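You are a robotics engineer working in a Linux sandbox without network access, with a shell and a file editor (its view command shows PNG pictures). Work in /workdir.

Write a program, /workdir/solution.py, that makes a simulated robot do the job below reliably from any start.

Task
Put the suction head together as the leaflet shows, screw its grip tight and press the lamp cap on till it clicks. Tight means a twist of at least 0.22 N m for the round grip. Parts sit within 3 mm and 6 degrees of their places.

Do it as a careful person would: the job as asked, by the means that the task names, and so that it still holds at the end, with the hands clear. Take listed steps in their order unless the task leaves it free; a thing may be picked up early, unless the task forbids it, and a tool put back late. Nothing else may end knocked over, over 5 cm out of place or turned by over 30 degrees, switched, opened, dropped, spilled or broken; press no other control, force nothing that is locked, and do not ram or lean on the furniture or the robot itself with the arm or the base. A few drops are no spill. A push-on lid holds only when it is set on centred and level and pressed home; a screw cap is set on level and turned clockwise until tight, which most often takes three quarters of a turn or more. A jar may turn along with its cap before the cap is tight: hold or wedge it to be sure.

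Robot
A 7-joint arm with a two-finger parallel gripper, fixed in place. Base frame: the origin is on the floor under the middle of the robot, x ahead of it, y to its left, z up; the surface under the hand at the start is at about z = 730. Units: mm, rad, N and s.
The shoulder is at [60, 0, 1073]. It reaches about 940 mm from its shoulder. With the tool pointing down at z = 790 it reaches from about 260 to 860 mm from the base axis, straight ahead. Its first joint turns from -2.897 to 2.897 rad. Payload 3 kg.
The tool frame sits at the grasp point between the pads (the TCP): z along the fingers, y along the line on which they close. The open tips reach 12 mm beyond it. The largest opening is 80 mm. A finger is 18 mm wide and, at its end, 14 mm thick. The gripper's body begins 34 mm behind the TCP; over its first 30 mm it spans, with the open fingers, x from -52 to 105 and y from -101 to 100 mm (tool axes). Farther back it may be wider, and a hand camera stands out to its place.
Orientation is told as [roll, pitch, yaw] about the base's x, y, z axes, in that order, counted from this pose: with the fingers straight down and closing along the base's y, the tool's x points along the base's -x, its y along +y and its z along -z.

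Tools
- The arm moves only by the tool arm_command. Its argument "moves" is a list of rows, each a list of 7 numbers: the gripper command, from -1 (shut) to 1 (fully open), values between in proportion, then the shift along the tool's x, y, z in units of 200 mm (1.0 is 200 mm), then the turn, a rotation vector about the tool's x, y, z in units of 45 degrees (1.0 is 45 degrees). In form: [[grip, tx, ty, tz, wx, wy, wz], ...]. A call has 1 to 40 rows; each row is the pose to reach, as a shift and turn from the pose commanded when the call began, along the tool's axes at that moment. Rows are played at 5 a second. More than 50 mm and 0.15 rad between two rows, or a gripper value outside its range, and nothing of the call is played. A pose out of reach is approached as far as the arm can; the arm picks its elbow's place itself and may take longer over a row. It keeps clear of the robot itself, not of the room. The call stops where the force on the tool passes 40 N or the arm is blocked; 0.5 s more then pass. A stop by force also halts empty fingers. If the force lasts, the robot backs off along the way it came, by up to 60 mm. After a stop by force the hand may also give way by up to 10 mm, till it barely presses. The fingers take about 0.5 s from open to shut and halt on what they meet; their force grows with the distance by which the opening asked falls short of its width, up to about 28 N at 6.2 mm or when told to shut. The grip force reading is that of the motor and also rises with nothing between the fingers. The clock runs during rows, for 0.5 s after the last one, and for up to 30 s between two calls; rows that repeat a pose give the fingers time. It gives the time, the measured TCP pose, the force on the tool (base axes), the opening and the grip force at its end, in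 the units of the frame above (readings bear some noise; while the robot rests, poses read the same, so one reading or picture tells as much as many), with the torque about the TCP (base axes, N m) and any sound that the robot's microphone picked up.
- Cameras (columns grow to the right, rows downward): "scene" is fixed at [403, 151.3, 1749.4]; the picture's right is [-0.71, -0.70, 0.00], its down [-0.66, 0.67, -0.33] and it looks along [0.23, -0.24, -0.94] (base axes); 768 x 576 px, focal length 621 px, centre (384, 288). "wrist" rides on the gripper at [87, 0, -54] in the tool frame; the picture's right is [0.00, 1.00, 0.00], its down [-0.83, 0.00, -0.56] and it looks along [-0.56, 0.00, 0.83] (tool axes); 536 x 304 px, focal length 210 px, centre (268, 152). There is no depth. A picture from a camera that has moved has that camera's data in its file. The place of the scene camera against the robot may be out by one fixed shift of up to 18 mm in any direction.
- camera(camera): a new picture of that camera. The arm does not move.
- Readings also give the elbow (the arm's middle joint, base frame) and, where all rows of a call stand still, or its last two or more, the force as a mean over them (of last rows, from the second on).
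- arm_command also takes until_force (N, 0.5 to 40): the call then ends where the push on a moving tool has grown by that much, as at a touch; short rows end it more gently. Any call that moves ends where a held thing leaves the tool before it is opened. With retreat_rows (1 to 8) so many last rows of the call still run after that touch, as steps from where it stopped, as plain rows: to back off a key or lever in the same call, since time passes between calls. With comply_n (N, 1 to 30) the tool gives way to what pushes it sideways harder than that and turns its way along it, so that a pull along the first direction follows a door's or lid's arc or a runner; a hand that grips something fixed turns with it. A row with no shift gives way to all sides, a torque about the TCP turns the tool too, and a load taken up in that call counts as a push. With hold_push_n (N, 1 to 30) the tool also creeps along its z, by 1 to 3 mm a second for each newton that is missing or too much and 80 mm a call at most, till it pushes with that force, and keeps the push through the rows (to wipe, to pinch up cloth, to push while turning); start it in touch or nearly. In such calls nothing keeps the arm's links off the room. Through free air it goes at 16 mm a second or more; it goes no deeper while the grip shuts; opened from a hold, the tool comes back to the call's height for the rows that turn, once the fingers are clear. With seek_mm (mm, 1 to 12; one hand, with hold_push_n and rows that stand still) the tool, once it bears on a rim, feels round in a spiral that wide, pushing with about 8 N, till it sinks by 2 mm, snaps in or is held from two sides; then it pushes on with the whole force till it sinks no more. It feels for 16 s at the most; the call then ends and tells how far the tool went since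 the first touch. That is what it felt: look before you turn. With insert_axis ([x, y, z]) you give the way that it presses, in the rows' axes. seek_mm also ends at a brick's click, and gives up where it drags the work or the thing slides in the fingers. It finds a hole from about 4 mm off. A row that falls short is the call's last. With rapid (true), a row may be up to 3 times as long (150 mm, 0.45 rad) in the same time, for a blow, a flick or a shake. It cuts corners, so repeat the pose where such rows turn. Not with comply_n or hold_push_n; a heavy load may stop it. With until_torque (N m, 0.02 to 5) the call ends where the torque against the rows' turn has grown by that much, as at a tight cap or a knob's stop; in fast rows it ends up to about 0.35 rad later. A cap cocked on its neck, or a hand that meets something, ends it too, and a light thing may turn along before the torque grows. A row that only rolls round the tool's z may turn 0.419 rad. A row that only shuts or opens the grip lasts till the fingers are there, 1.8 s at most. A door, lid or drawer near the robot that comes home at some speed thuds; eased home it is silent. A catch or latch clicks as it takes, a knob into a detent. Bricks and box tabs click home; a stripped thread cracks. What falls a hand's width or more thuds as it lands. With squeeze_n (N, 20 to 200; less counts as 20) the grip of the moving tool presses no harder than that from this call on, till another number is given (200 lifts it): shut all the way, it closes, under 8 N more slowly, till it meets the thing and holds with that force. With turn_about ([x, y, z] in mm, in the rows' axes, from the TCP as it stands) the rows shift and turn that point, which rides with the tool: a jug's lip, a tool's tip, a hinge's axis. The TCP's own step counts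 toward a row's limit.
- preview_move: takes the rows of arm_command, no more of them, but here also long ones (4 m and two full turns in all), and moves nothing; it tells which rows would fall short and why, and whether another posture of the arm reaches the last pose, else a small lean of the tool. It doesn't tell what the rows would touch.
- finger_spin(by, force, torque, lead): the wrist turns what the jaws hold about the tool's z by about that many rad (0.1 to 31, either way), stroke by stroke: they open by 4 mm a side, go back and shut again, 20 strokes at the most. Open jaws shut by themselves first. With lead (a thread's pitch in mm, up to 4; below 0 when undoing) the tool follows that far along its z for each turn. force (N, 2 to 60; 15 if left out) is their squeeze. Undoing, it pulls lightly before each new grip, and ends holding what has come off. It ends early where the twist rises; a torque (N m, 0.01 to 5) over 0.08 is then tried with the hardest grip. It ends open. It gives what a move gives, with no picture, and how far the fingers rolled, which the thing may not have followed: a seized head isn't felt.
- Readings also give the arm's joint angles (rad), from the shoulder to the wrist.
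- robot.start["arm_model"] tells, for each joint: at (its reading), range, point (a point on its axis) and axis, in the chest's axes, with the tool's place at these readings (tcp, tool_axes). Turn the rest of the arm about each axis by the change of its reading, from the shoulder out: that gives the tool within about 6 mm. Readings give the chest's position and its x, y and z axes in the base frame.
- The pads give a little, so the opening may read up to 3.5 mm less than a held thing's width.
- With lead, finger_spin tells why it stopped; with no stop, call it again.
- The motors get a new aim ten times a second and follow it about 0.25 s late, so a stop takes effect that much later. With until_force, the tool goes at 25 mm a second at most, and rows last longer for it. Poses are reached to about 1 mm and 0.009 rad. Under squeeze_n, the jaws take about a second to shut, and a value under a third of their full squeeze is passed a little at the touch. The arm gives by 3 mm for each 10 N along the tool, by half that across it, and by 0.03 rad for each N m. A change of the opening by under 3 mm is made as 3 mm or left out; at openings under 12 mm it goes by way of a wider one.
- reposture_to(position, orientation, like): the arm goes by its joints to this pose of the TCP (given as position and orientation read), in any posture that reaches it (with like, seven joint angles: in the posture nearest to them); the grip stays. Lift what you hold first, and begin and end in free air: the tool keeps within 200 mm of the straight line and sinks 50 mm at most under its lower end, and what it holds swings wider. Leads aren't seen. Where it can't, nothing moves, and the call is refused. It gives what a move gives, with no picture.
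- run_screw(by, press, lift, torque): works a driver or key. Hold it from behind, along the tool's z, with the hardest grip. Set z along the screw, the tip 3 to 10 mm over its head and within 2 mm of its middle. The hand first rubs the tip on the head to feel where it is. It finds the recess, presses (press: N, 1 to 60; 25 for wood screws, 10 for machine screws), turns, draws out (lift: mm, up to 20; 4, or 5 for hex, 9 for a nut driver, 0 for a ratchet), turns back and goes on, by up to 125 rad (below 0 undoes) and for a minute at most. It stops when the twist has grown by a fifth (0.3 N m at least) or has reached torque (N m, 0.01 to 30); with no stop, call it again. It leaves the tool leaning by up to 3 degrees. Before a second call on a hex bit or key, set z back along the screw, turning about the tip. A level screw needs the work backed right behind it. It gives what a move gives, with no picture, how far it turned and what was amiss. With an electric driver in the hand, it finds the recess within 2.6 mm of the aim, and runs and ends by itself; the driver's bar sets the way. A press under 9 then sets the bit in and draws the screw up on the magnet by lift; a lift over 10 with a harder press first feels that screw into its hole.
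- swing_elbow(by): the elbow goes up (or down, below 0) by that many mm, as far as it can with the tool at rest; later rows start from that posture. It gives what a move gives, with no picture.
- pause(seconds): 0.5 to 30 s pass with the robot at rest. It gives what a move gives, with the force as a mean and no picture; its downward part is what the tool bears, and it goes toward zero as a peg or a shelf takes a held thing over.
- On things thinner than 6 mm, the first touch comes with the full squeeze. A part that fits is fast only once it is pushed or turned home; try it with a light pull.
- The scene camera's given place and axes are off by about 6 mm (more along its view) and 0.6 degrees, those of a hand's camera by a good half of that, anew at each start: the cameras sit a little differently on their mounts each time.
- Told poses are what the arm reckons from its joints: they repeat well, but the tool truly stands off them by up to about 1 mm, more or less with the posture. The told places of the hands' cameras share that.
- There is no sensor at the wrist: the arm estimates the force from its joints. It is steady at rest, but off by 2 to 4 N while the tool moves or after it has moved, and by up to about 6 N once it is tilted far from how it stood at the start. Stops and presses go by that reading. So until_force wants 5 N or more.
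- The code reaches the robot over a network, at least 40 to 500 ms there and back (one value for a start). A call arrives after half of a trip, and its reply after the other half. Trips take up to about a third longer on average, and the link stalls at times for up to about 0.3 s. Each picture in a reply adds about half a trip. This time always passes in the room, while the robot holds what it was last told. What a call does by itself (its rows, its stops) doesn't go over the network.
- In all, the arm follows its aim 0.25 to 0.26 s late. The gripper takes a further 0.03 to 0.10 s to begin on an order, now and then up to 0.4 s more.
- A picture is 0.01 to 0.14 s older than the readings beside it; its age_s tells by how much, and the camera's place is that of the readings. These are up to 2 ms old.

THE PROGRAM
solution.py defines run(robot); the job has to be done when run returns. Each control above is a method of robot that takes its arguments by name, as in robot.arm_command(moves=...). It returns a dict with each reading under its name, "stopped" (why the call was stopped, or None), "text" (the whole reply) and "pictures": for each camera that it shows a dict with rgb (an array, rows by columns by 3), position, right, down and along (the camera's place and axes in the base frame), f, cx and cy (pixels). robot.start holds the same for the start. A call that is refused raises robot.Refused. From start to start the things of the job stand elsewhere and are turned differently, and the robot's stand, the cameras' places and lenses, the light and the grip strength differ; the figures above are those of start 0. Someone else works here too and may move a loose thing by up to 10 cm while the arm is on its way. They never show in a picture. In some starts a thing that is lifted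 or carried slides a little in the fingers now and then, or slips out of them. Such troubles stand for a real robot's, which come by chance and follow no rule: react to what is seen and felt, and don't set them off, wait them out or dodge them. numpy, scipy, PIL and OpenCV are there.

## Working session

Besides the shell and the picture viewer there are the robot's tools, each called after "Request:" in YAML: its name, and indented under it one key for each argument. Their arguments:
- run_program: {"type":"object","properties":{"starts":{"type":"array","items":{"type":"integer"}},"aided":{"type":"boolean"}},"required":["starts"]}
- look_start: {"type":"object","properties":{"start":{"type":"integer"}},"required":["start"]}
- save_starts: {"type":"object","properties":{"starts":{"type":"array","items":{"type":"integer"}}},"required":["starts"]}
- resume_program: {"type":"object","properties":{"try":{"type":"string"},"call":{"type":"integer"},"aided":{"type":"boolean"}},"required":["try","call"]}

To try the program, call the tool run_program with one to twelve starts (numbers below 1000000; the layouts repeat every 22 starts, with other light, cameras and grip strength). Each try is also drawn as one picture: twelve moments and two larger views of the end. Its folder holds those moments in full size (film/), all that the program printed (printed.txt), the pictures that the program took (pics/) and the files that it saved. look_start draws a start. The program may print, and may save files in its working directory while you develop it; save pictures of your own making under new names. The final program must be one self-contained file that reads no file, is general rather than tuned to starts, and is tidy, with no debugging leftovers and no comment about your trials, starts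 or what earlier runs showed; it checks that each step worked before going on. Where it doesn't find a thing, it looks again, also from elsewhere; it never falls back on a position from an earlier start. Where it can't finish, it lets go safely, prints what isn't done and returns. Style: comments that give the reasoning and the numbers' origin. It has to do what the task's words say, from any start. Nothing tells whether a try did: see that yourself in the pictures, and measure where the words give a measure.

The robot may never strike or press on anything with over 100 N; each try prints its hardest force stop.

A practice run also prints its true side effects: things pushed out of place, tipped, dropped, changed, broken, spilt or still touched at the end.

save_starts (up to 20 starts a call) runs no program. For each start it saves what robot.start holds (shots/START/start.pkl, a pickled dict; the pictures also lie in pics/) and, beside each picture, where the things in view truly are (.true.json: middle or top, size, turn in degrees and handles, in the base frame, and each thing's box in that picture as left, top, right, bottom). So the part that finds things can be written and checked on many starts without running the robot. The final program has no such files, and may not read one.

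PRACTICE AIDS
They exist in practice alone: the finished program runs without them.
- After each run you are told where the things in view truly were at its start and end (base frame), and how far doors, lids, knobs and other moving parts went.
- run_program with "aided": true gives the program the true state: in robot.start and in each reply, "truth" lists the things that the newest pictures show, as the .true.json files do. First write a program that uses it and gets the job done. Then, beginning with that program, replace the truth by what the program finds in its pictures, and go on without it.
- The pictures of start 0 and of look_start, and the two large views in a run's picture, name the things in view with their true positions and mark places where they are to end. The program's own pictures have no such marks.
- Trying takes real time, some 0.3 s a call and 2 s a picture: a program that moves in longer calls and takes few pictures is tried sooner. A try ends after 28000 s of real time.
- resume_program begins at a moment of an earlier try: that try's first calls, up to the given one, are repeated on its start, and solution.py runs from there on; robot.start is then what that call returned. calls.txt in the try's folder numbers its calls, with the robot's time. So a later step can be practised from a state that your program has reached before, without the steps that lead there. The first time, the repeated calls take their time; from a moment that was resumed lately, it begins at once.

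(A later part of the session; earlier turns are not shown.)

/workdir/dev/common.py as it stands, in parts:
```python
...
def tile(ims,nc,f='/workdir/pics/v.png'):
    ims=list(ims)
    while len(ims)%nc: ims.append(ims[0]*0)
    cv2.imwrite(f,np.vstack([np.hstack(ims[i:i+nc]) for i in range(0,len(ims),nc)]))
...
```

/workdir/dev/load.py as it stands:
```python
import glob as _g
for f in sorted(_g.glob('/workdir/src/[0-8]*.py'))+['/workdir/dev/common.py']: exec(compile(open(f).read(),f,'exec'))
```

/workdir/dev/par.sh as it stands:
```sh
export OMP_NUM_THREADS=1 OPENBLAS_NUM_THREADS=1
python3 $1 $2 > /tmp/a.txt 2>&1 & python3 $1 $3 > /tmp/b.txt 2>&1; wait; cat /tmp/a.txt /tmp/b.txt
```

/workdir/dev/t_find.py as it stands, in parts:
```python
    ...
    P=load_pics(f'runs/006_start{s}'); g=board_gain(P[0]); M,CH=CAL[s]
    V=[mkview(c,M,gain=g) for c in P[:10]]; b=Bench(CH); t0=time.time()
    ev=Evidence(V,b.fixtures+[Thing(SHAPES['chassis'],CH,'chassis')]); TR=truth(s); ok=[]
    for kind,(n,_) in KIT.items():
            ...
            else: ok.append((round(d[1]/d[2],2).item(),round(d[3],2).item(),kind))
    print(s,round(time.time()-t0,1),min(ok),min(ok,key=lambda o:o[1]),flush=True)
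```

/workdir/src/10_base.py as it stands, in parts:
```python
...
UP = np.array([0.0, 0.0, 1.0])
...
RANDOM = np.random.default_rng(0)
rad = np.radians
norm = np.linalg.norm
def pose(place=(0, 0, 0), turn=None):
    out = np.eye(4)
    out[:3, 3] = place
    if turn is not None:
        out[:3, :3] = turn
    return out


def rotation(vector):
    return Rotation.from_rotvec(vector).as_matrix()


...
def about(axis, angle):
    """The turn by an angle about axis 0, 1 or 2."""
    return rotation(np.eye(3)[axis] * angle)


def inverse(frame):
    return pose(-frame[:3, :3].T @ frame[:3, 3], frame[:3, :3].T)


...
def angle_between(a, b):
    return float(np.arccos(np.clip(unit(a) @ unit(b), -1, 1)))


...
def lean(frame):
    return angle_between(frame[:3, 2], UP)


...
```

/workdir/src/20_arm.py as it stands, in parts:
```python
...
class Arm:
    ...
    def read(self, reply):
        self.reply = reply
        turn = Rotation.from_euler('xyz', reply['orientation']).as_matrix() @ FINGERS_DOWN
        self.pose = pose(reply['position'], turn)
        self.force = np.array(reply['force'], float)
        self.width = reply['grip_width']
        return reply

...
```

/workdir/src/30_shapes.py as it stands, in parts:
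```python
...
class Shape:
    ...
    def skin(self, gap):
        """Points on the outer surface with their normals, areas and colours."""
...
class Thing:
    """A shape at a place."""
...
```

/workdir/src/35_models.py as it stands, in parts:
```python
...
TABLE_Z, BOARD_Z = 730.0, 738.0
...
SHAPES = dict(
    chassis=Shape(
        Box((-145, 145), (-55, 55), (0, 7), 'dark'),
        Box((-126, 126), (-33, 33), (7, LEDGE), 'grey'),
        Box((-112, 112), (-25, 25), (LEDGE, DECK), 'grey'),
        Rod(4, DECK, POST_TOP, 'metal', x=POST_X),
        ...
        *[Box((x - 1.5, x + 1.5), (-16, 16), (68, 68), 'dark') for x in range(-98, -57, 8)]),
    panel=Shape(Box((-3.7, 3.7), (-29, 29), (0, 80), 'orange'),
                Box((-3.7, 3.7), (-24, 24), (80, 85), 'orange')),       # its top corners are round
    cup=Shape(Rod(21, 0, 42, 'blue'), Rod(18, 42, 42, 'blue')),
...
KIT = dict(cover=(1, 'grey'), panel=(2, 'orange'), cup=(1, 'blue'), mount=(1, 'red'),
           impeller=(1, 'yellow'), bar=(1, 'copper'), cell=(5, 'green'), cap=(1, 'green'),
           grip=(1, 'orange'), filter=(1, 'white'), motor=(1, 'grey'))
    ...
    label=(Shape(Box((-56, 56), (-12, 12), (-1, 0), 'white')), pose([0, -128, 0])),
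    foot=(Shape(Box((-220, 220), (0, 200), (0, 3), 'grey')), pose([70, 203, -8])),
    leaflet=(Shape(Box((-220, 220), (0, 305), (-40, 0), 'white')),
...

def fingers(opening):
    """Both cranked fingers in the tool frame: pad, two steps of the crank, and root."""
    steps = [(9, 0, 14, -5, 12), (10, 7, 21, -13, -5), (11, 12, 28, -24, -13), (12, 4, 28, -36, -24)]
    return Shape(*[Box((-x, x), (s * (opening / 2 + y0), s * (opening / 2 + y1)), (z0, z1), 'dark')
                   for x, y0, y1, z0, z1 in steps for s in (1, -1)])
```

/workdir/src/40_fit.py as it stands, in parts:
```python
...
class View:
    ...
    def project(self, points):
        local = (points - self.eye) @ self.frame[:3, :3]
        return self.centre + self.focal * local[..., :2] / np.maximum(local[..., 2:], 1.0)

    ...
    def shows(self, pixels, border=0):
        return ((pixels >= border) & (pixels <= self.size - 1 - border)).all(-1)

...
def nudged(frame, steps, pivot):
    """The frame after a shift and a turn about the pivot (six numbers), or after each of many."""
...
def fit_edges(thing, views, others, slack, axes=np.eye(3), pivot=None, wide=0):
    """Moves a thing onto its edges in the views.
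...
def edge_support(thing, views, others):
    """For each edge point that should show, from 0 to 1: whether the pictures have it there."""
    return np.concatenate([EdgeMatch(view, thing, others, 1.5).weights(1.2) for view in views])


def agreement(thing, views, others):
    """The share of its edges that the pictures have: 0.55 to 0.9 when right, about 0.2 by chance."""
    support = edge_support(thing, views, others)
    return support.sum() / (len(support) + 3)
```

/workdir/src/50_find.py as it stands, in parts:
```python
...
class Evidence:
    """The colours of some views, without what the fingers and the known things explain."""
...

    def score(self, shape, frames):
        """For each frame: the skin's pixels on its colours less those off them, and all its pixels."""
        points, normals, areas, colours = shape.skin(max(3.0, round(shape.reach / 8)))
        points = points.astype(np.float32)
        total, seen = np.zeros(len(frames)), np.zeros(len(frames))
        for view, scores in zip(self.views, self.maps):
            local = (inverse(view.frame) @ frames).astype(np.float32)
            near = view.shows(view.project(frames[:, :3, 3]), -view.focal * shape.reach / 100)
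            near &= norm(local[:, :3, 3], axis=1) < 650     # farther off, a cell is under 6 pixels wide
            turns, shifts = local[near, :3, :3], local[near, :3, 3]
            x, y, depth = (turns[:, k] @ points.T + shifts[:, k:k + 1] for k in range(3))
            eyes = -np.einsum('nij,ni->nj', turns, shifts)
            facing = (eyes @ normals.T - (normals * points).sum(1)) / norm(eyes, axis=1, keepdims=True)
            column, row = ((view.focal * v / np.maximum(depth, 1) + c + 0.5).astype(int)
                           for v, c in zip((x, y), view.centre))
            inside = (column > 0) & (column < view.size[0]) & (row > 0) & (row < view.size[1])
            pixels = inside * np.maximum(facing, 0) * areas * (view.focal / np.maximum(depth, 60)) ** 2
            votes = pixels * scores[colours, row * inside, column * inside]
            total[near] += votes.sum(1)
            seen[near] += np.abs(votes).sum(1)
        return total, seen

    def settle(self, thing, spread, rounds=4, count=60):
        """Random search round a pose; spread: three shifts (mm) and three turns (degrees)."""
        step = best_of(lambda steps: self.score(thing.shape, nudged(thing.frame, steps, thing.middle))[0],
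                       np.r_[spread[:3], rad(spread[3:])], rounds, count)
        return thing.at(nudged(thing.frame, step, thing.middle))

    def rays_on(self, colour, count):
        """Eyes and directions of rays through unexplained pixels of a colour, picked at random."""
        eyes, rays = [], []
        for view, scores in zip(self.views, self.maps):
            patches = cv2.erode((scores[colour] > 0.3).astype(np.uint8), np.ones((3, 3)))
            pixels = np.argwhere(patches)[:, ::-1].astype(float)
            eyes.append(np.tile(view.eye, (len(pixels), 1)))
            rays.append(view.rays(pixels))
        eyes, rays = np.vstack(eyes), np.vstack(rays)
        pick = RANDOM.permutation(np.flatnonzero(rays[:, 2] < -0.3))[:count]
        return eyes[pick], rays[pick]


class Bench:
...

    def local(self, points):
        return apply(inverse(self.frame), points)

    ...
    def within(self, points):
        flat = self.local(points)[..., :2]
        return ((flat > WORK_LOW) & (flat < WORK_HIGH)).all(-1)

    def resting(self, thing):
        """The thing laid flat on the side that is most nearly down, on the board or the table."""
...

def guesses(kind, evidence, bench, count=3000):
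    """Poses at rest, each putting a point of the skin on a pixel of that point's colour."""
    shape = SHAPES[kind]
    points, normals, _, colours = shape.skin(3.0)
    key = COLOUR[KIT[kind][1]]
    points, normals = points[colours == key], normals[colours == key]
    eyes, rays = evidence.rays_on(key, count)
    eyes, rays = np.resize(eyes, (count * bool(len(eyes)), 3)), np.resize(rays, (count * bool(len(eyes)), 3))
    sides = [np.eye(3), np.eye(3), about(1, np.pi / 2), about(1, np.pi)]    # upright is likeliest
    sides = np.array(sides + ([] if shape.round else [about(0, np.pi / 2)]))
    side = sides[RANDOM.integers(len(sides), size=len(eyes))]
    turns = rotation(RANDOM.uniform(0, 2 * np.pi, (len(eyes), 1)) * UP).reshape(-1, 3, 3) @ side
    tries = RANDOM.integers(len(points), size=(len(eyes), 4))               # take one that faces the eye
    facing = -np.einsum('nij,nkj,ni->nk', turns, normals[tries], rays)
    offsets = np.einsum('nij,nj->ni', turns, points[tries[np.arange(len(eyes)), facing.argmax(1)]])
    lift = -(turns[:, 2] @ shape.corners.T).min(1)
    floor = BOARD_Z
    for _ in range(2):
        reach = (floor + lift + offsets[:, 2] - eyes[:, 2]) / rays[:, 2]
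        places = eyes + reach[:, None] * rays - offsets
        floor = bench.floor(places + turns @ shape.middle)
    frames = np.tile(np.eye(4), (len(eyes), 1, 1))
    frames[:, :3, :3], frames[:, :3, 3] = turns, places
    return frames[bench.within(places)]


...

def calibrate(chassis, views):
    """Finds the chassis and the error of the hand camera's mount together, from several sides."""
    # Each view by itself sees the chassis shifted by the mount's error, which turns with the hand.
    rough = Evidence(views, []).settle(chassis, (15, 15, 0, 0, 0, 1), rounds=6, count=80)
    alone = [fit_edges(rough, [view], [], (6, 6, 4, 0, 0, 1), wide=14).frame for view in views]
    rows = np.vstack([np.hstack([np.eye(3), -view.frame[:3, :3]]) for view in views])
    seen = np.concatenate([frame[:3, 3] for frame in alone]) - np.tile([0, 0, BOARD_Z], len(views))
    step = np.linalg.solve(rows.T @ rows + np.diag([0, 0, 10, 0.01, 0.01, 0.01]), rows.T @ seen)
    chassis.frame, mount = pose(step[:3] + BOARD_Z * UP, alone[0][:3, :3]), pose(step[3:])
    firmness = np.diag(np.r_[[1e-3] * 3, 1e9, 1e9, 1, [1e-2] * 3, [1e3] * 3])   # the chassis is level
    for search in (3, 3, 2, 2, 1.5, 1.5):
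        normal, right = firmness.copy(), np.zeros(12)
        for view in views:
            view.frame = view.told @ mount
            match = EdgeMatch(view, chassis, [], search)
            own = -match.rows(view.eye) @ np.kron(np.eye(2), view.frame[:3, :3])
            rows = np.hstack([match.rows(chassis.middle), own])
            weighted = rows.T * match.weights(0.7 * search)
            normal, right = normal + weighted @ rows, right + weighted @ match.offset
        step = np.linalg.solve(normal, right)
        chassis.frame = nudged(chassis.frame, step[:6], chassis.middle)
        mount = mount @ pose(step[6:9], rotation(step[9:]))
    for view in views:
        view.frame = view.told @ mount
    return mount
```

View /workdir/pics/v.png

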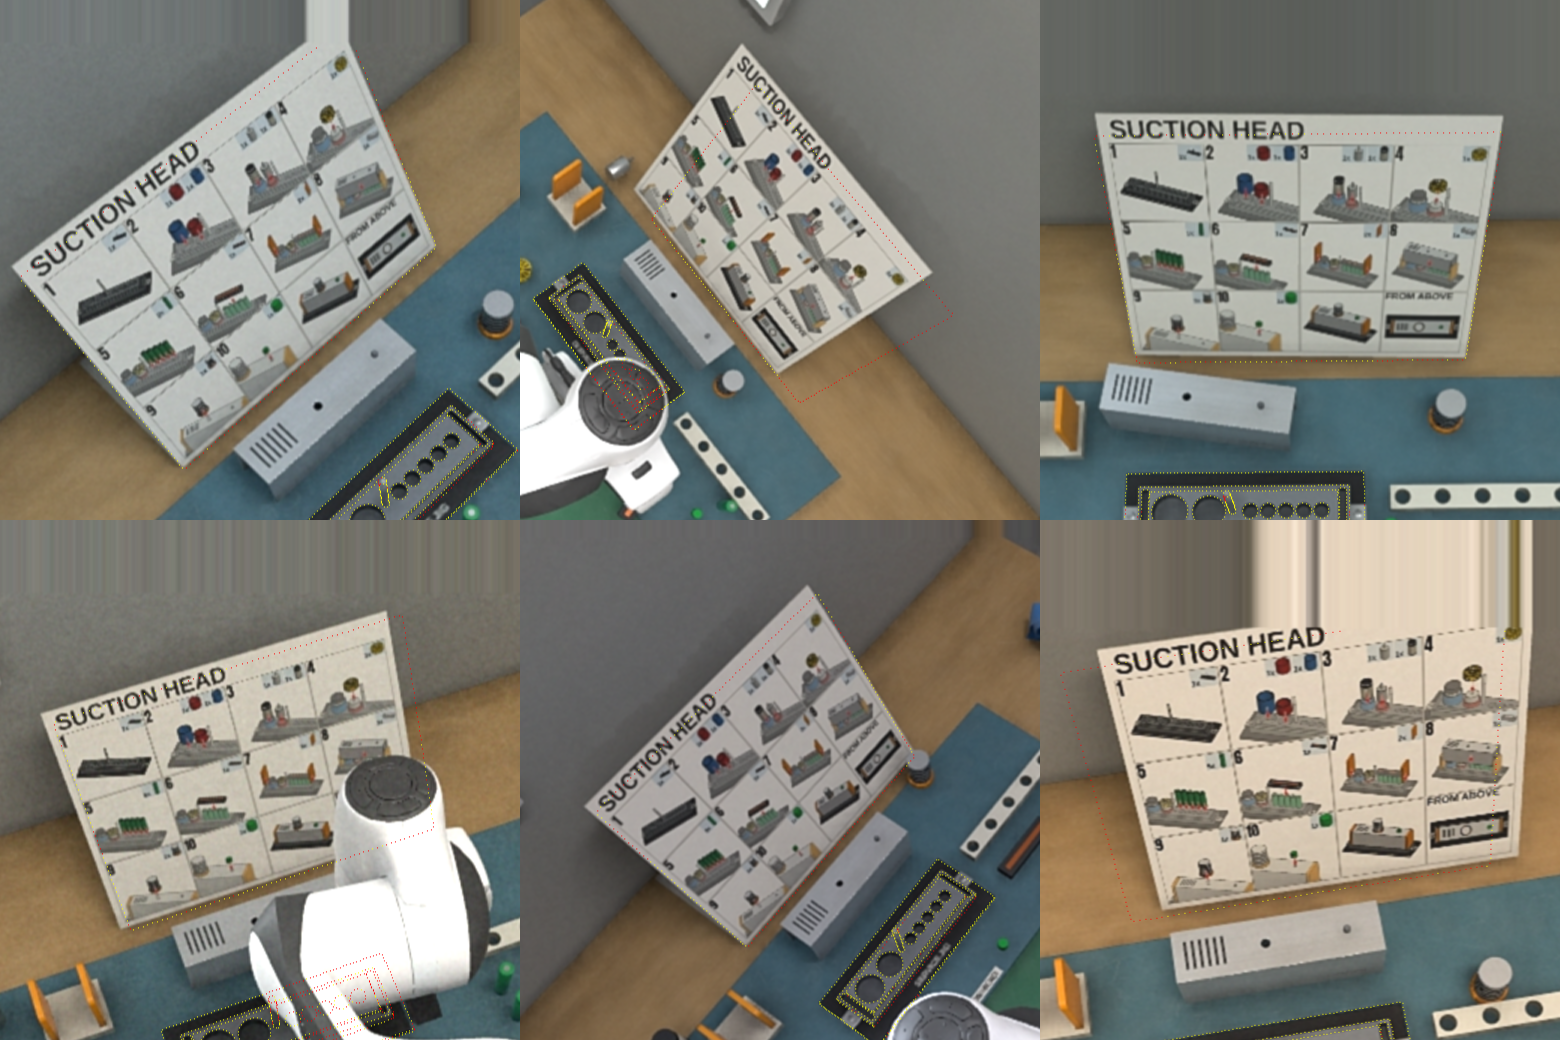

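```bash
cd /workdir; python3 - <<'E'
s=open('src/35_models.py').read()
a=s.index("    foot=(Shape"); b=s.index("def fingers")
s=s[:a].rstrip().rstrip(',')+''')
# The leaflet leans back by 32 degrees on a foot behind the board; its place along the board varies.
LEAFLET = Shape(Box((-215, 215), (0, 322), (-30, 0), 'white')), pose([0, 206, -8], about(0, rad(59)))
LEAFLET_FOOT = Shape(Box((-218, 218), (0, 200), (0, 3), 'grey')), pose([0, 206, -8])


'''+s[b:]
open('src/35_models.py','w').write(s)
s=open('src/50_find.py').read()
s=s.replace('''    def local(self, points):''','''    def add_leaflet(self, views):
        shape, place = LEAFLET
        slides = [self.frame @ pose([u, 0, 0]) for u in range(-200, 300, 4)]
        totals = Evidence(views, []).score(shape, np.array(slides) @ place)[0]
        DEBUG.append(totals)
        slide = slides[totals.argmax()]
        self.fixtures += [Thing(shape, slide @ place, 'leaflet'),
                          Thing(LEAFLET_FOOT[0], slide @ LEAFLET_FOOT[1], 'foot')]

    def local(self, points):''')
a=s.index('def guesses('); b=s.index('def calibrate')
s=s[:a]+'''def guesses(kind, side, evidence, bench, count=1500):
    """Poses at rest on one side, each putting a point of the skin on a pixel of its colour."""
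    shape, key = SHAPES[kind], COLOUR[KIT[kind][1]]
    points, normals, _, colours = shape.skin(3.0)
    points, normals = points[colours == key] @ side.T, normals[colours == key] @ side.T
    eyes, rays = evidence.rays_on(key, count)
    spins = rotation(RANDOM.uniform(0, 2 * np.pi, (count, 1)) * UP)[:len(eyes)]
    tries = RANDOM.integers(len(points), size=(len(eyes), 4))       # take one that faces the eye
    facing = -np.einsum('nij,nkj,ni->nk', spins, normals[tries], rays)
    offsets = np.einsum('nij,nj->ni', spins, points[tries[np.arange(len(eyes)), facing.argmax(1)]])
    frames = np.tile(np.eye(4), (len(eyes), 1, 1))
    frames[:, :3, :3] = spins @ side
    floor, lift = BOARD_Z, -(shape.corners @ side[2]).min()
    for _ in range(2):
        reach = (floor + lift + offsets[:, 2] - eyes[:, 2]) / rays[:, 2]
        frames[:, :3, 3] = eyes + reach[:, None] * rays - offsets
        floor = bench.floor((frames @ [*shape.middle, 1])[:, :3])
    return frames[bench.within(frames[:, :3, 3])]


def rough_places(kind, evidence, bench, near, radius):
    """The few best places by colour for each side that may be down, best first, with their scores."""
    shape, found = SHAPES[kind], []
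    for side in [np.eye(3), about(1, np.pi / 2), about(0, np.pi)] + [about(0, np.pi / 2)] * (not shape.round):
        frames = guesses(kind, side, evidence, bench)
        middles = (frames @ [*shape.middle, 1])[:, :3]
        if near is not None:
            close = norm((middles - near)[:, :2], axis=1) < radius
            frames, middles = frames[close], middles[close]
        totals = evidence.score(shape, frames)[0]
        for _ in range(3):
            if np.any(totals > -np.inf):
                best = totals.argmax()
                thing = evidence.settle(Thing(shape, frames[best], kind), (5, 5, 0.5, 0, 0, 12), rounds=5)
                totals[norm(middles - middles[best], axis=1) < min(shape.reach / 2, 15)] = -np.inf
                total, seen = evidence.score(shape, thing.frame[None])
                if total[0] > 0.3 * seen[0] > 0:
                    found.append((total[0], thing))
    return sorted(found, key=lambda item: -item[0])


def pin_down(roughs, evidence, bench):
    """The exact pose of a part from rough ones: either end first, flat or leaning on something.

    Edges that are there count for a pose and missing ones against it; colours count a little.
    Parts are set out upright and flat, so any other pose has to fit better to be believed.
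    """
    def rated(thing, slack):
        thing = fit_edges(thing, evidence.views, evidence.known, slack, wide=5)
        value = ((edge_support(thing, evidence.views, evidence.known) - 0.3).sum()
                 + evidence.score(thing.shape, thing.frame[None])[0][0] / 25)
        bonus = 0.3 if thing.kind == 'panel' else 0.1       # a stand hides the panel's square end
        return value + bonus * abs(value) * (lean(thing.frame) < rad(45)), thing

    ways = [bench.resting(rough) for rough in roughs]
    ways += [way.at(nudged(way.frame, np.r_[0, 0, 0, np.pi * UP], way.middle)) for way in ways
             if not way.shape.round or abs(way.frame[2, 2]) < 0.5]
    ways = sorted((rated(way, (2, 2, 0.5, 0, 0, 4)) for way in ways), key=lambda way: -way[0])
    for _, way in ways[:2]:
        value, way = rated(evidence.settle(way, (3, 3, 3, 10, 10, 3)), (2, 2, 2, 6, 6, 3))
        if angle_between(way.frame[:3, 2], bench.resting(way).frame[:3, 2]) > rad(4):
            ways.append((value - 0.15 * abs(value), way))
    DEBUG.append([(round(np.degrees(lean(w.frame))),round(m)) for m,w in ways])
    return max(ways, key=lambda way: way[0])[1]


def find(kind, evidence, bench, near=None, radius=150, least=0.35):
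    """The best place for a part of that kind among what is unexplained, or None."""
    places = rough_places(kind, evidence, bench, near, radius)
    for _ in range(3):
        if not places:
            break
        total, first = places[0]
        here = [item for item in places if norm((item[1].middle - first.middle)[:2]) < first.shape.reach]
        places = [item for item in places if not any(item is other for other in here)]
        sides = {tuple(np.round(thing.frame[2, :3] if not thing.shape.round else thing.frame[2, 2:3])): thing
                 for score, thing in here[::-1] if score > 0.6 * total}
        thing = pin_down(sides.values(), evidence, bench)
        DEBUG.append((kind, total, evidence.score(thing.shape, thing.frame[None])[1][0], agreement(thing, evidence.views, evidence.known)))
        if agreement(thing, evidence.views, evidence.known) > least:
            return thing
    return None


DEBUG=[]


'''+s[b:]
s=s.replace('''        pick = RANDOM.permutation(np.flatnonzero(rays[:, 2] < -0.3))[:count]
''','''        downward = np.flatnonzero(rays[:, 2] < -0.3)
        pick = RANDOM.choice(downward, count) if len(downward) else downward
''')
open('src/50_find.py','w').write(s)
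s=open('dev/t_find.py').read()
s=s.replace("t0=time.time()\n","t0=time.time(); b.add_leaflet(V); lf=b.local(b.fixtures[-1].frame[:3,3])[0]\n").replace("print(s,round(time","print(s,'leaflet',round(lf),round(time")
open('dev/t_find.py','w').write(s)
E
sh dev/par.sh dev/t_find.py "1 3 6 8 15 17" "18 21 33 35 42"
```

```text
1 leaflet 8 19.8 (0.44, 0.64, 'cell') (0.74, 0.5, 'motor')
   panel NOT FOUND [array([7749.  , 6592.47,    0.27]), array([5182.47, 7414.64,    0.28])]
   filter NOT FOUND []
   motor [83. -7.  1.] lean 180 0 dyaw 0 score 1458 0.8 sup 0.42 [(180, 83), (176, 74)]
3 leaflet 60 19.6 (0.44, 0.72, 'bar') (0.95, 0.58, 'cell')
   panel [1. 3. 5.] lean 0 0 dyaw 0 score 9395 1.18 sup 0.49 [(0, 532), (0, 529), (180, 490), (180, 489), (90, 290), (90, 253), (90, 192), (90, 188)]
   cell [3. 7. 0.] lean 90 90 dyaw 0 score 1877 0.97 sup 0.5 [(90, 88), (90, 86), (94, 78)]
6 leaflet 84 19.5 (0.6, 0.58, 'motor') (0.63, 0.58, 'grip')
   panel [ 2. -0.  1.] lean 180 0 dyaw 0 score 8194 0.99 sup 0.64 [(180, 445), (180, 444), (90, 271), (90, 268), (0, 267), (0, 263), (90, 181), (90, 178)]
   impeller [ 1. -1.  2.] lean 9 18 dyaw 0 score 2644 1.08 sup 0.64 [(0, 165), (90, 153), (90, 144), (180, 138), (9, 190), (106, 144)]
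8 leaflet 60 19.5 (0.49, 0.67, 'cell') (1.17, 0.57, 'panel')
15 leaflet 76 19.1 (0.52, 0.56, 'motor') (0.78, 0.52, 'cell')
17 leaflet 80 19.8 (0.51, 0.59, 'motor') (0.95, 0.54, 'cell')
   panel NOT FOUND [array([7181.17, 8374.78,    0.24]), array([4911.71, 7611.86,    0.16])]
   panel NOT FOUND [array([7190.65, 7131.78,    0.28]), array([4984.39, 7698.99,    0.16])]
   motor NOT FOUND []
18 leaflet 72 21.7 (0.49, 0.6, 'grip') (0.97, 0.53, 'cell')
   cap [ 2. -1. -1.] lean 0 90 dyaw 0 score 545 1.01 sup 0.61 [(0, 49), (180, 48), (90, 43), (90, 43), (5, 43), (174, 39)]
21 leaflet 80 19.1 (0.54, 0.66, 'motor') (1.16, 0.58, 'panel')
   cell [-1. -5. -0.] lean 10 0 dyaw 0 score 173 0.49 sup 0.73 [(0, 40), (180, 28), (10, 44), (169, 33)]
33 leaflet 96 19.0 (0.59, 0.63, 'motor') (1.17, 0.57, 'panel')
35 leaflet 80 20.4 (0.64, 0.85, 'bar') (1.19, 0.61, 'panel')
42 leaflet 104 20.3 (0.68, 0.59, 'motor') (1.18, 0.59, 'panel')
```

```bash
cd /workdir; python3 - <<'E'
s=open('src/50_find.py').read()
s=s.replace("def score(self, shape, frames):","def score(self, shape, frames, coarse=1):")
s=s.replace("shape.skin(max(3.0, round(shape.reach / 8)))","shape.skin(coarse * max(3, round(shape.reach / 8)))")
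s=s.replace("count=1500):","count=6000):")
s=s.replace('''        if near is not None:
            close = norm((middles - near)[:, :2], axis=1) < radius
            frames, middles = frames[close], middles[close]
''','''        close = np.flatnonzero(norm(middles[:, :2] - near[:2], axis=1) < radius)
        close = close[np.argsort(-evidence.score(shape, frames[close], coarse=3)[0])[:500]]
        frames, middles = frames[close], middles[close]
''')
s=s.replace("def find(kind, evidence, bench, near=None, radius=150, least=0.35):","def find(kind, evidence, bench, near=np.zeros(2), radius=np.inf, least=0.35):")
s=s.replace("(5, 5, 0.5, 0, 0, 12), rounds=5)","(3, 3, 0.3, 0, 0, 8))")
s=s.replace('''        value, way = rated(evidence.settle(way, (3, 3, 3, 10, 10, 3)), (2, 2, 2, 6, 6, 3))
''','''        way = evidence.settle(way, (3, 3, 3, 10, 10, 3))
        for _ in range(2):
            value, way = rated(way, (2, 2, 2, 8, 8, 3))
''')
open('src/50_find.py','w').write(s)
s=open('src/30_shapes.py').read()
open('src/30_shapes.py','w').write(s)
E
sh dev/par.sh dev/t_find.py "1 3 6 8 15 17" "18 21 33 35 42"
```

```text
1 leaflet 8 25.3 (0.45, 0.65, 'cell') (0.74, 0.5, 'motor')
   panel [ 1. -1.  1.] lean 180 0 dyaw -1 score 7835 1.02 sup 0.69 [(180, 435), (180, 435), (0, 290), (0, 288), (90, 282), (90, 253), (90, 195), (90, 171)]
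3 leaflet 60 25.0 (0.43, 0.72, 'bar') (1.13, 0.55, 'panel')
   panel [1. 3. 5.] lean 0 0 dyaw 1 score 9416 1.18 sup 0.48 [(0, 527), (0, 524), (180, 493), (180, 490), (90, 294), (90, 256), (90, 193), (90, 188)]
6 leaflet 84 24.1 (0.6, 0.58, 'motor') (1.01, 0.43, 'cell')
8 leaflet 60 22.8 (0.46, 0.67, 'cell') (1.19, 0.51, 'panel')
15 leaflet 76 23.7 (0.5, 0.57, 'motor') (0.76, 0.52, 'cell')
17 leaflet 80 23.0 (0.52, 0.59, 'motor') (1.21, 0.54, 'panel')
   panel [-1. -1.  6.] lean 174 0 dyaw -1 score 7191 1.04 sup 0.59 [(180, 284), (180, 273), (90, 252), (0, 229), (0, 228), (90, 217), (90, 135), (90, 135), (174, 306), (155, 299)]
18 leaflet 72 25.1 (0.5, 0.6, 'grip') (0.68, 0.54, 'cell')
   cap [ 2. -2. -1.] lean 0 90 dyaw 0 score 553 1.05 sup 0.62 [(0, 51), (180, 46), (90, 44), (90, 44), (8, 41), (174, 41)]
21 leaflet 80 24.1 (0.53, 0.66, 'cell') (1.15, 0.57, 'panel')
33 leaflet 96 22.8 (0.41, 0.64, 'cell') (1.2, 0.57, 'panel')
35 leaflet 80 24.0 (0.62, 0.85, 'bar') (1.19, 0.61, 'panel')
42 leaflet 104 24.9 (0.65, 0.58, 'motor') (0.65, 0.58, 'motor')
```

```bash
cd /workdir; python3 - <<'E'
s=open('src/35_models.py').read()
s=s.replace("""panel=Shape(Box((-3.7, 3.7), (-29, 29), (0, 80), 'orange'),
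                Box((-3.7, 3.7), (-24, 24), (80, 85), 'orange')),       # its top corners are round""","panel=Shape(Box((-3.7, 3.7), (-29, 29), (0, 85), 'orange')),")
open('src/35_models.py','w').write(s)
s=open('src/50_find.py').read()
s=s.replace('''        for _ in range(3):
            if np.any(totals > -np.inf):''','''        for _ in range(3 if shape.round else 6):
            if np.any(totals > -np.inf):''')
s=s.replace('''                totals[norm(middles - middles[best], axis=1) < min(shape.reach / 2, 15)] = -np.inf
''','''                axes = [2] if shape.round else [0, 1]
                alike = (np.abs((frames * frames[best])[:, :3, axes].sum(1)) > 0.9).all(1)
                totals[alike & (norm(middles - middles[best], axis=1) < 15)] = -np.inf
''')
s=s.replace('''        bonus = 0.3 if thing.kind == 'panel' else 0.1       # a stand hides the panel's square end
        return value + bonus * abs(value) * (lean(thing.frame) < rad(45)), thing
''','''        return value + 0.1 * abs(value) * (lean(thing.frame) < rad(45)), thing
''')
s=s.replace('''    ways += [way.at(nudged(way.frame, np.r_[0, 0, 0, np.pi * UP], way.middle)) for way in ways
''','''    ways += [way.at(nudged(way.frame, np.r_[0, 0, 0, np.pi * way.frame[:3, 0]], way.middle))
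             for way in ways if way.frame[2, 2] < -0.5]
    ways += [way.at(nudged(way.frame, np.r_[0, 0, 0, np.pi * UP], way.middle)) for way in ways
''')
open('src/50_find.py','w').write(s)
E
sh dev/par.sh dev/t_find.py "1 3 6 8 15 17" "18 21 33 35 42"
```

```text
   panel [2. 0. 1.] lean 180 0 dyaw 0 score 8608 1.01 sup 0.62 [(180, 454), (180, 454), (0, 444), (0, 444), (0, 443), (0, 443), (90, 275), (90, 264), (90, 205), (90, 177)]
   cell [ 5. -3.  0.] lean 9 0 dyaw 0 score 155 0.59 sup 0.67 [(0, 34), (0, 33), (180, 20), (9, 34)]
1 leaflet 8 25.4 (0.61, 0.58, 'grip') (0.75, 0.5, 'motor')
   panel [ 1. -1.  1.] lean 180 0 dyaw -1 score 7844 1.02 sup 0.7 [(180, 439), (180, 437), (0, 433), (0, 432), (0, 432), (0, 432), (90, 282), (90, 268), (90, 186), (90, 164)]
3 leaflet 60 24.6 (0.43, 0.72, 'bar') (0.95, 0.57, 'cell')
   panel [1. 3. 1.] lean 180 0 dyaw 0 score 9438 1.03 sup 0.64 [(180, 497), (180, 496), (0, 485), (0, 484), (0, 482), (0, 481), (90, 278), (90, 262), (90, 206), (90, 186)]
   cell [3. 7. 0.] lean 90 90 dyaw 0 score 1888 0.97 sup 0.51 [(90, 89), (90, 87), (95, 81)]
6 leaflet 84 25.9 (0.6, 0.58, 'motor') (0.63, 0.58, 'grip')
   panel [ 2. -0.  1.] lean 180 0 dyaw 0 score 8371 1.0 sup 0.64 [(180, 449), (180, 447), (0, 439), (0, 438), (0, 437), (0, 437), (90, 278), (90, 268), (90, 205), (90, 178)]
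8 leaflet 60 26.8 (0.49, 0.68, 'cell') (0.8, 0.61, 'cell')
   panel [-0.  3.  1.] lean 180 0 dyaw -1 score 9090 1.01 sup 0.64 [(180, 479), (180, 479), (0, 470), (0, 469), (0, 468), (0, 468), (90, 305), (90, 291), (90, 216), (90, 189)]
15 leaflet 76 25.0 (0.51, 0.57, 'motor') (0.8, 0.53, 'cell')
   panel [-1.  1.  1.] lean 180 0 dyaw 1 score 8512 1.03 sup 0.7 [(180, 480), (180, 480), (0, 477), (0, 475), (0, 475), (0, 474), (90, 276), (90, 269), (90, 203), (90, 172)]
17 leaflet 80 26.9 (0.51, 0.59, 'motor') (0.92, 0.54, 'cell')
   panel [ 11.  -8. -12.] lean 90 0 dyaw -23 score 5887 0.87 sup 0.41 [(90, 270), (90, 256), (90, 166), (90, 140)]
   motor NOT FOUND [array([267.54, 532.58,   0.3 ])]
18 leaflet 72 26.2 (0.51, 0.6, 'grip') (0.69, 0.55, 'cell')
   cap [ 2. -1. -1.] lean 0 90 dyaw 0 score 547 1.01 sup 0.64 [(0, 53), (0, 49), (180, 48), (90, 43), (90, 43), (7, 42), (8, 42)]
21 leaflet 80 25.2 (0.53, 0.67, 'cell') (0.99, 0.62, 'cell')
   panel [-1.  1.  0.] lean 180 0 dyaw 0 score 8525 1.03 sup 0.72 [(180, 477), (180, 477), (0, 472), (0, 471), (0, 471), (0, 469), (90, 285), (90, 271), (90, 204), (90, 174)]
   cell [-1. -5. -1.] lean 9 0 dyaw 0 score 183 0.52 sup 0.74 [(0, 40), (0, 39), (180, 29), (9, 43)]
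33 leaflet 96 25.8 (0.58, 0.62, 'motor') (0.58, 0.62, 'motor')
35 leaflet 80 28.0 (0.64, 0.85, 'bar') (0.74, 0.64, 'cell')
   panel [ 2. -2.  2.] lean 180 0 dyaw 1 score 7857 1.02 sup 0.69 [(180, 433), (180, 432), (0, 428), (0, 428), (0, 427), (0, 427), (90, 261), (90, 251), (90, 187), (90, 165)]
42 leaflet 104 25.4 (0.66, 0.58, 'motor') (0.66, 0.58, 'motor')
```

```bash
cd /workdir; python3 - <<'E'
s=open('src/50_find.py').read()
a=s.index("        points = points.astype(np.float32)"); b=s.index("            turns, shifts = local")
s=s[:a]+'''        points, frames = (points - shape.middle).astype(np.float32), frames @ pose(shape.middle)
        total, seen = np.zeros(len(frames)), np.zeros(len(frames))
        for view, scores in zip(self.views, self.maps):
            local = (inverse(view.frame) @ frames).astype(np.float32)
            near = view.shows(view.project(frames[:, :3, 3]), -view.focal * shape.reach / 100)
            near &= norm(local[:, :3, 3], axis=1) < 650     # farther off, a cell is under 6 pixels wide
'''+s[b:]
s=s.replace('''        value, way = rated(way, (2, 2, 2, 8, 8, 3))
''','''        value, way = rated(way, (2, 2, 2, 8, 8, 3))
''')
s=s.replace('''    ways = sorted((rated(way, (2, 2, 0.5, 0, 0, 4)) for way in ways), key=lambda way: -way[0])
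    for _, way in ways[:2]:
''','''    ways = sorted((rated(way, (2, 2, 0.5, 0, 0, 4)) for way in ways), key=lambda way: -way[0])
    for _, way in ways[:2]:
''')
open('src/50_find.py','w').write(s)
E
sh dev/par.sh dev/t_find.py "1 3 6 8 15 17" "18 21 33 35 42"
```

```text
   cell [ 5. -4.  0.] lean 10 0 dyaw 0 score 149 0.52 sup 0.67 [(0, 34), (0, 33), (180, 20), (10, 35)]
1 leaflet 8 26.9 (0.61, 0.58, 'grip') (0.75, 0.5, 'motor')
3 leaflet 68 26.7 (0.45, 0.63, 'motor') (0.96, 0.58, 'cell')
   cell [3. 7. 0.] lean 90 90 dyaw 0 score 1890 0.96 sup 0.5 [(90, 88), (90, 85)]
6 leaflet 84 26.6 (0.59, 0.58, 'motor') (0.62, 0.58, 'grip')
   impeller [ 2. -1.  2.] lean 22 18 dyaw 0 score 2430 1.0 sup 0.72 [(0, 180), (0, 171), (90, 155), (90, 144), (180, 135), (21, 212), (22, 213)]
8 leaflet 60 26.5 (0.49, 0.68, 'cell') (0.71, 0.61, 'cell')
15 leaflet 76 26.4 (0.46, 0.56, 'motor') (0.71, 0.53, 'cell')
17 leaflet 80 26.6 (0.48, 0.59, 'motor') (0.8, 0.54, 'cell')
   panel NOT FOUND [array([6708.16, 6631.16,    0.28]), array([4634.68, 7920.15,    0.19])]
   panel [  3. -24. -12.] lean 90 0 dyaw -90 score 6689 0.98 sup 0.35 [(90, 256), (90, 254), (0, 241), (0, 241), (0, 240), (0, 235), (180, 222), (180, 218), (90, 145), (90, 145), (61, 246)]
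   motor NOT FOUND []
18 leaflet 72 27.1 (0.48, 0.6, 'grip') (0.62, 0.55, 'cell')
   cap [ 3. -1. -1.] lean 0 90 dyaw 0 score 543 1.0 sup 0.63 [(0, 52), (0, 49), (180, 44), (90, 42), (90, 42), (8, 44), (7, 43)]
21 leaflet 80 25.9 (0.51, 0.66, 'motor') (0.99, 0.62, 'cell')
   cell [-1. -5. -0.] lean 9 0 dyaw 0 score 195 0.51 sup 0.75 [(0, 41), (0, 41), (180, 28), (9, 44)]
33 leaflet 96 25.9 (0.59, 0.63, 'motor') (0.71, 0.63, 'cell')
35 leaflet 80 27.8 (0.61, 0.65, 'grip') (0.64, 0.64, 'cell')
42 leaflet 104 27.0 (0.65, 0.6, 'motor') (0.65, 0.6, 'motor')
```

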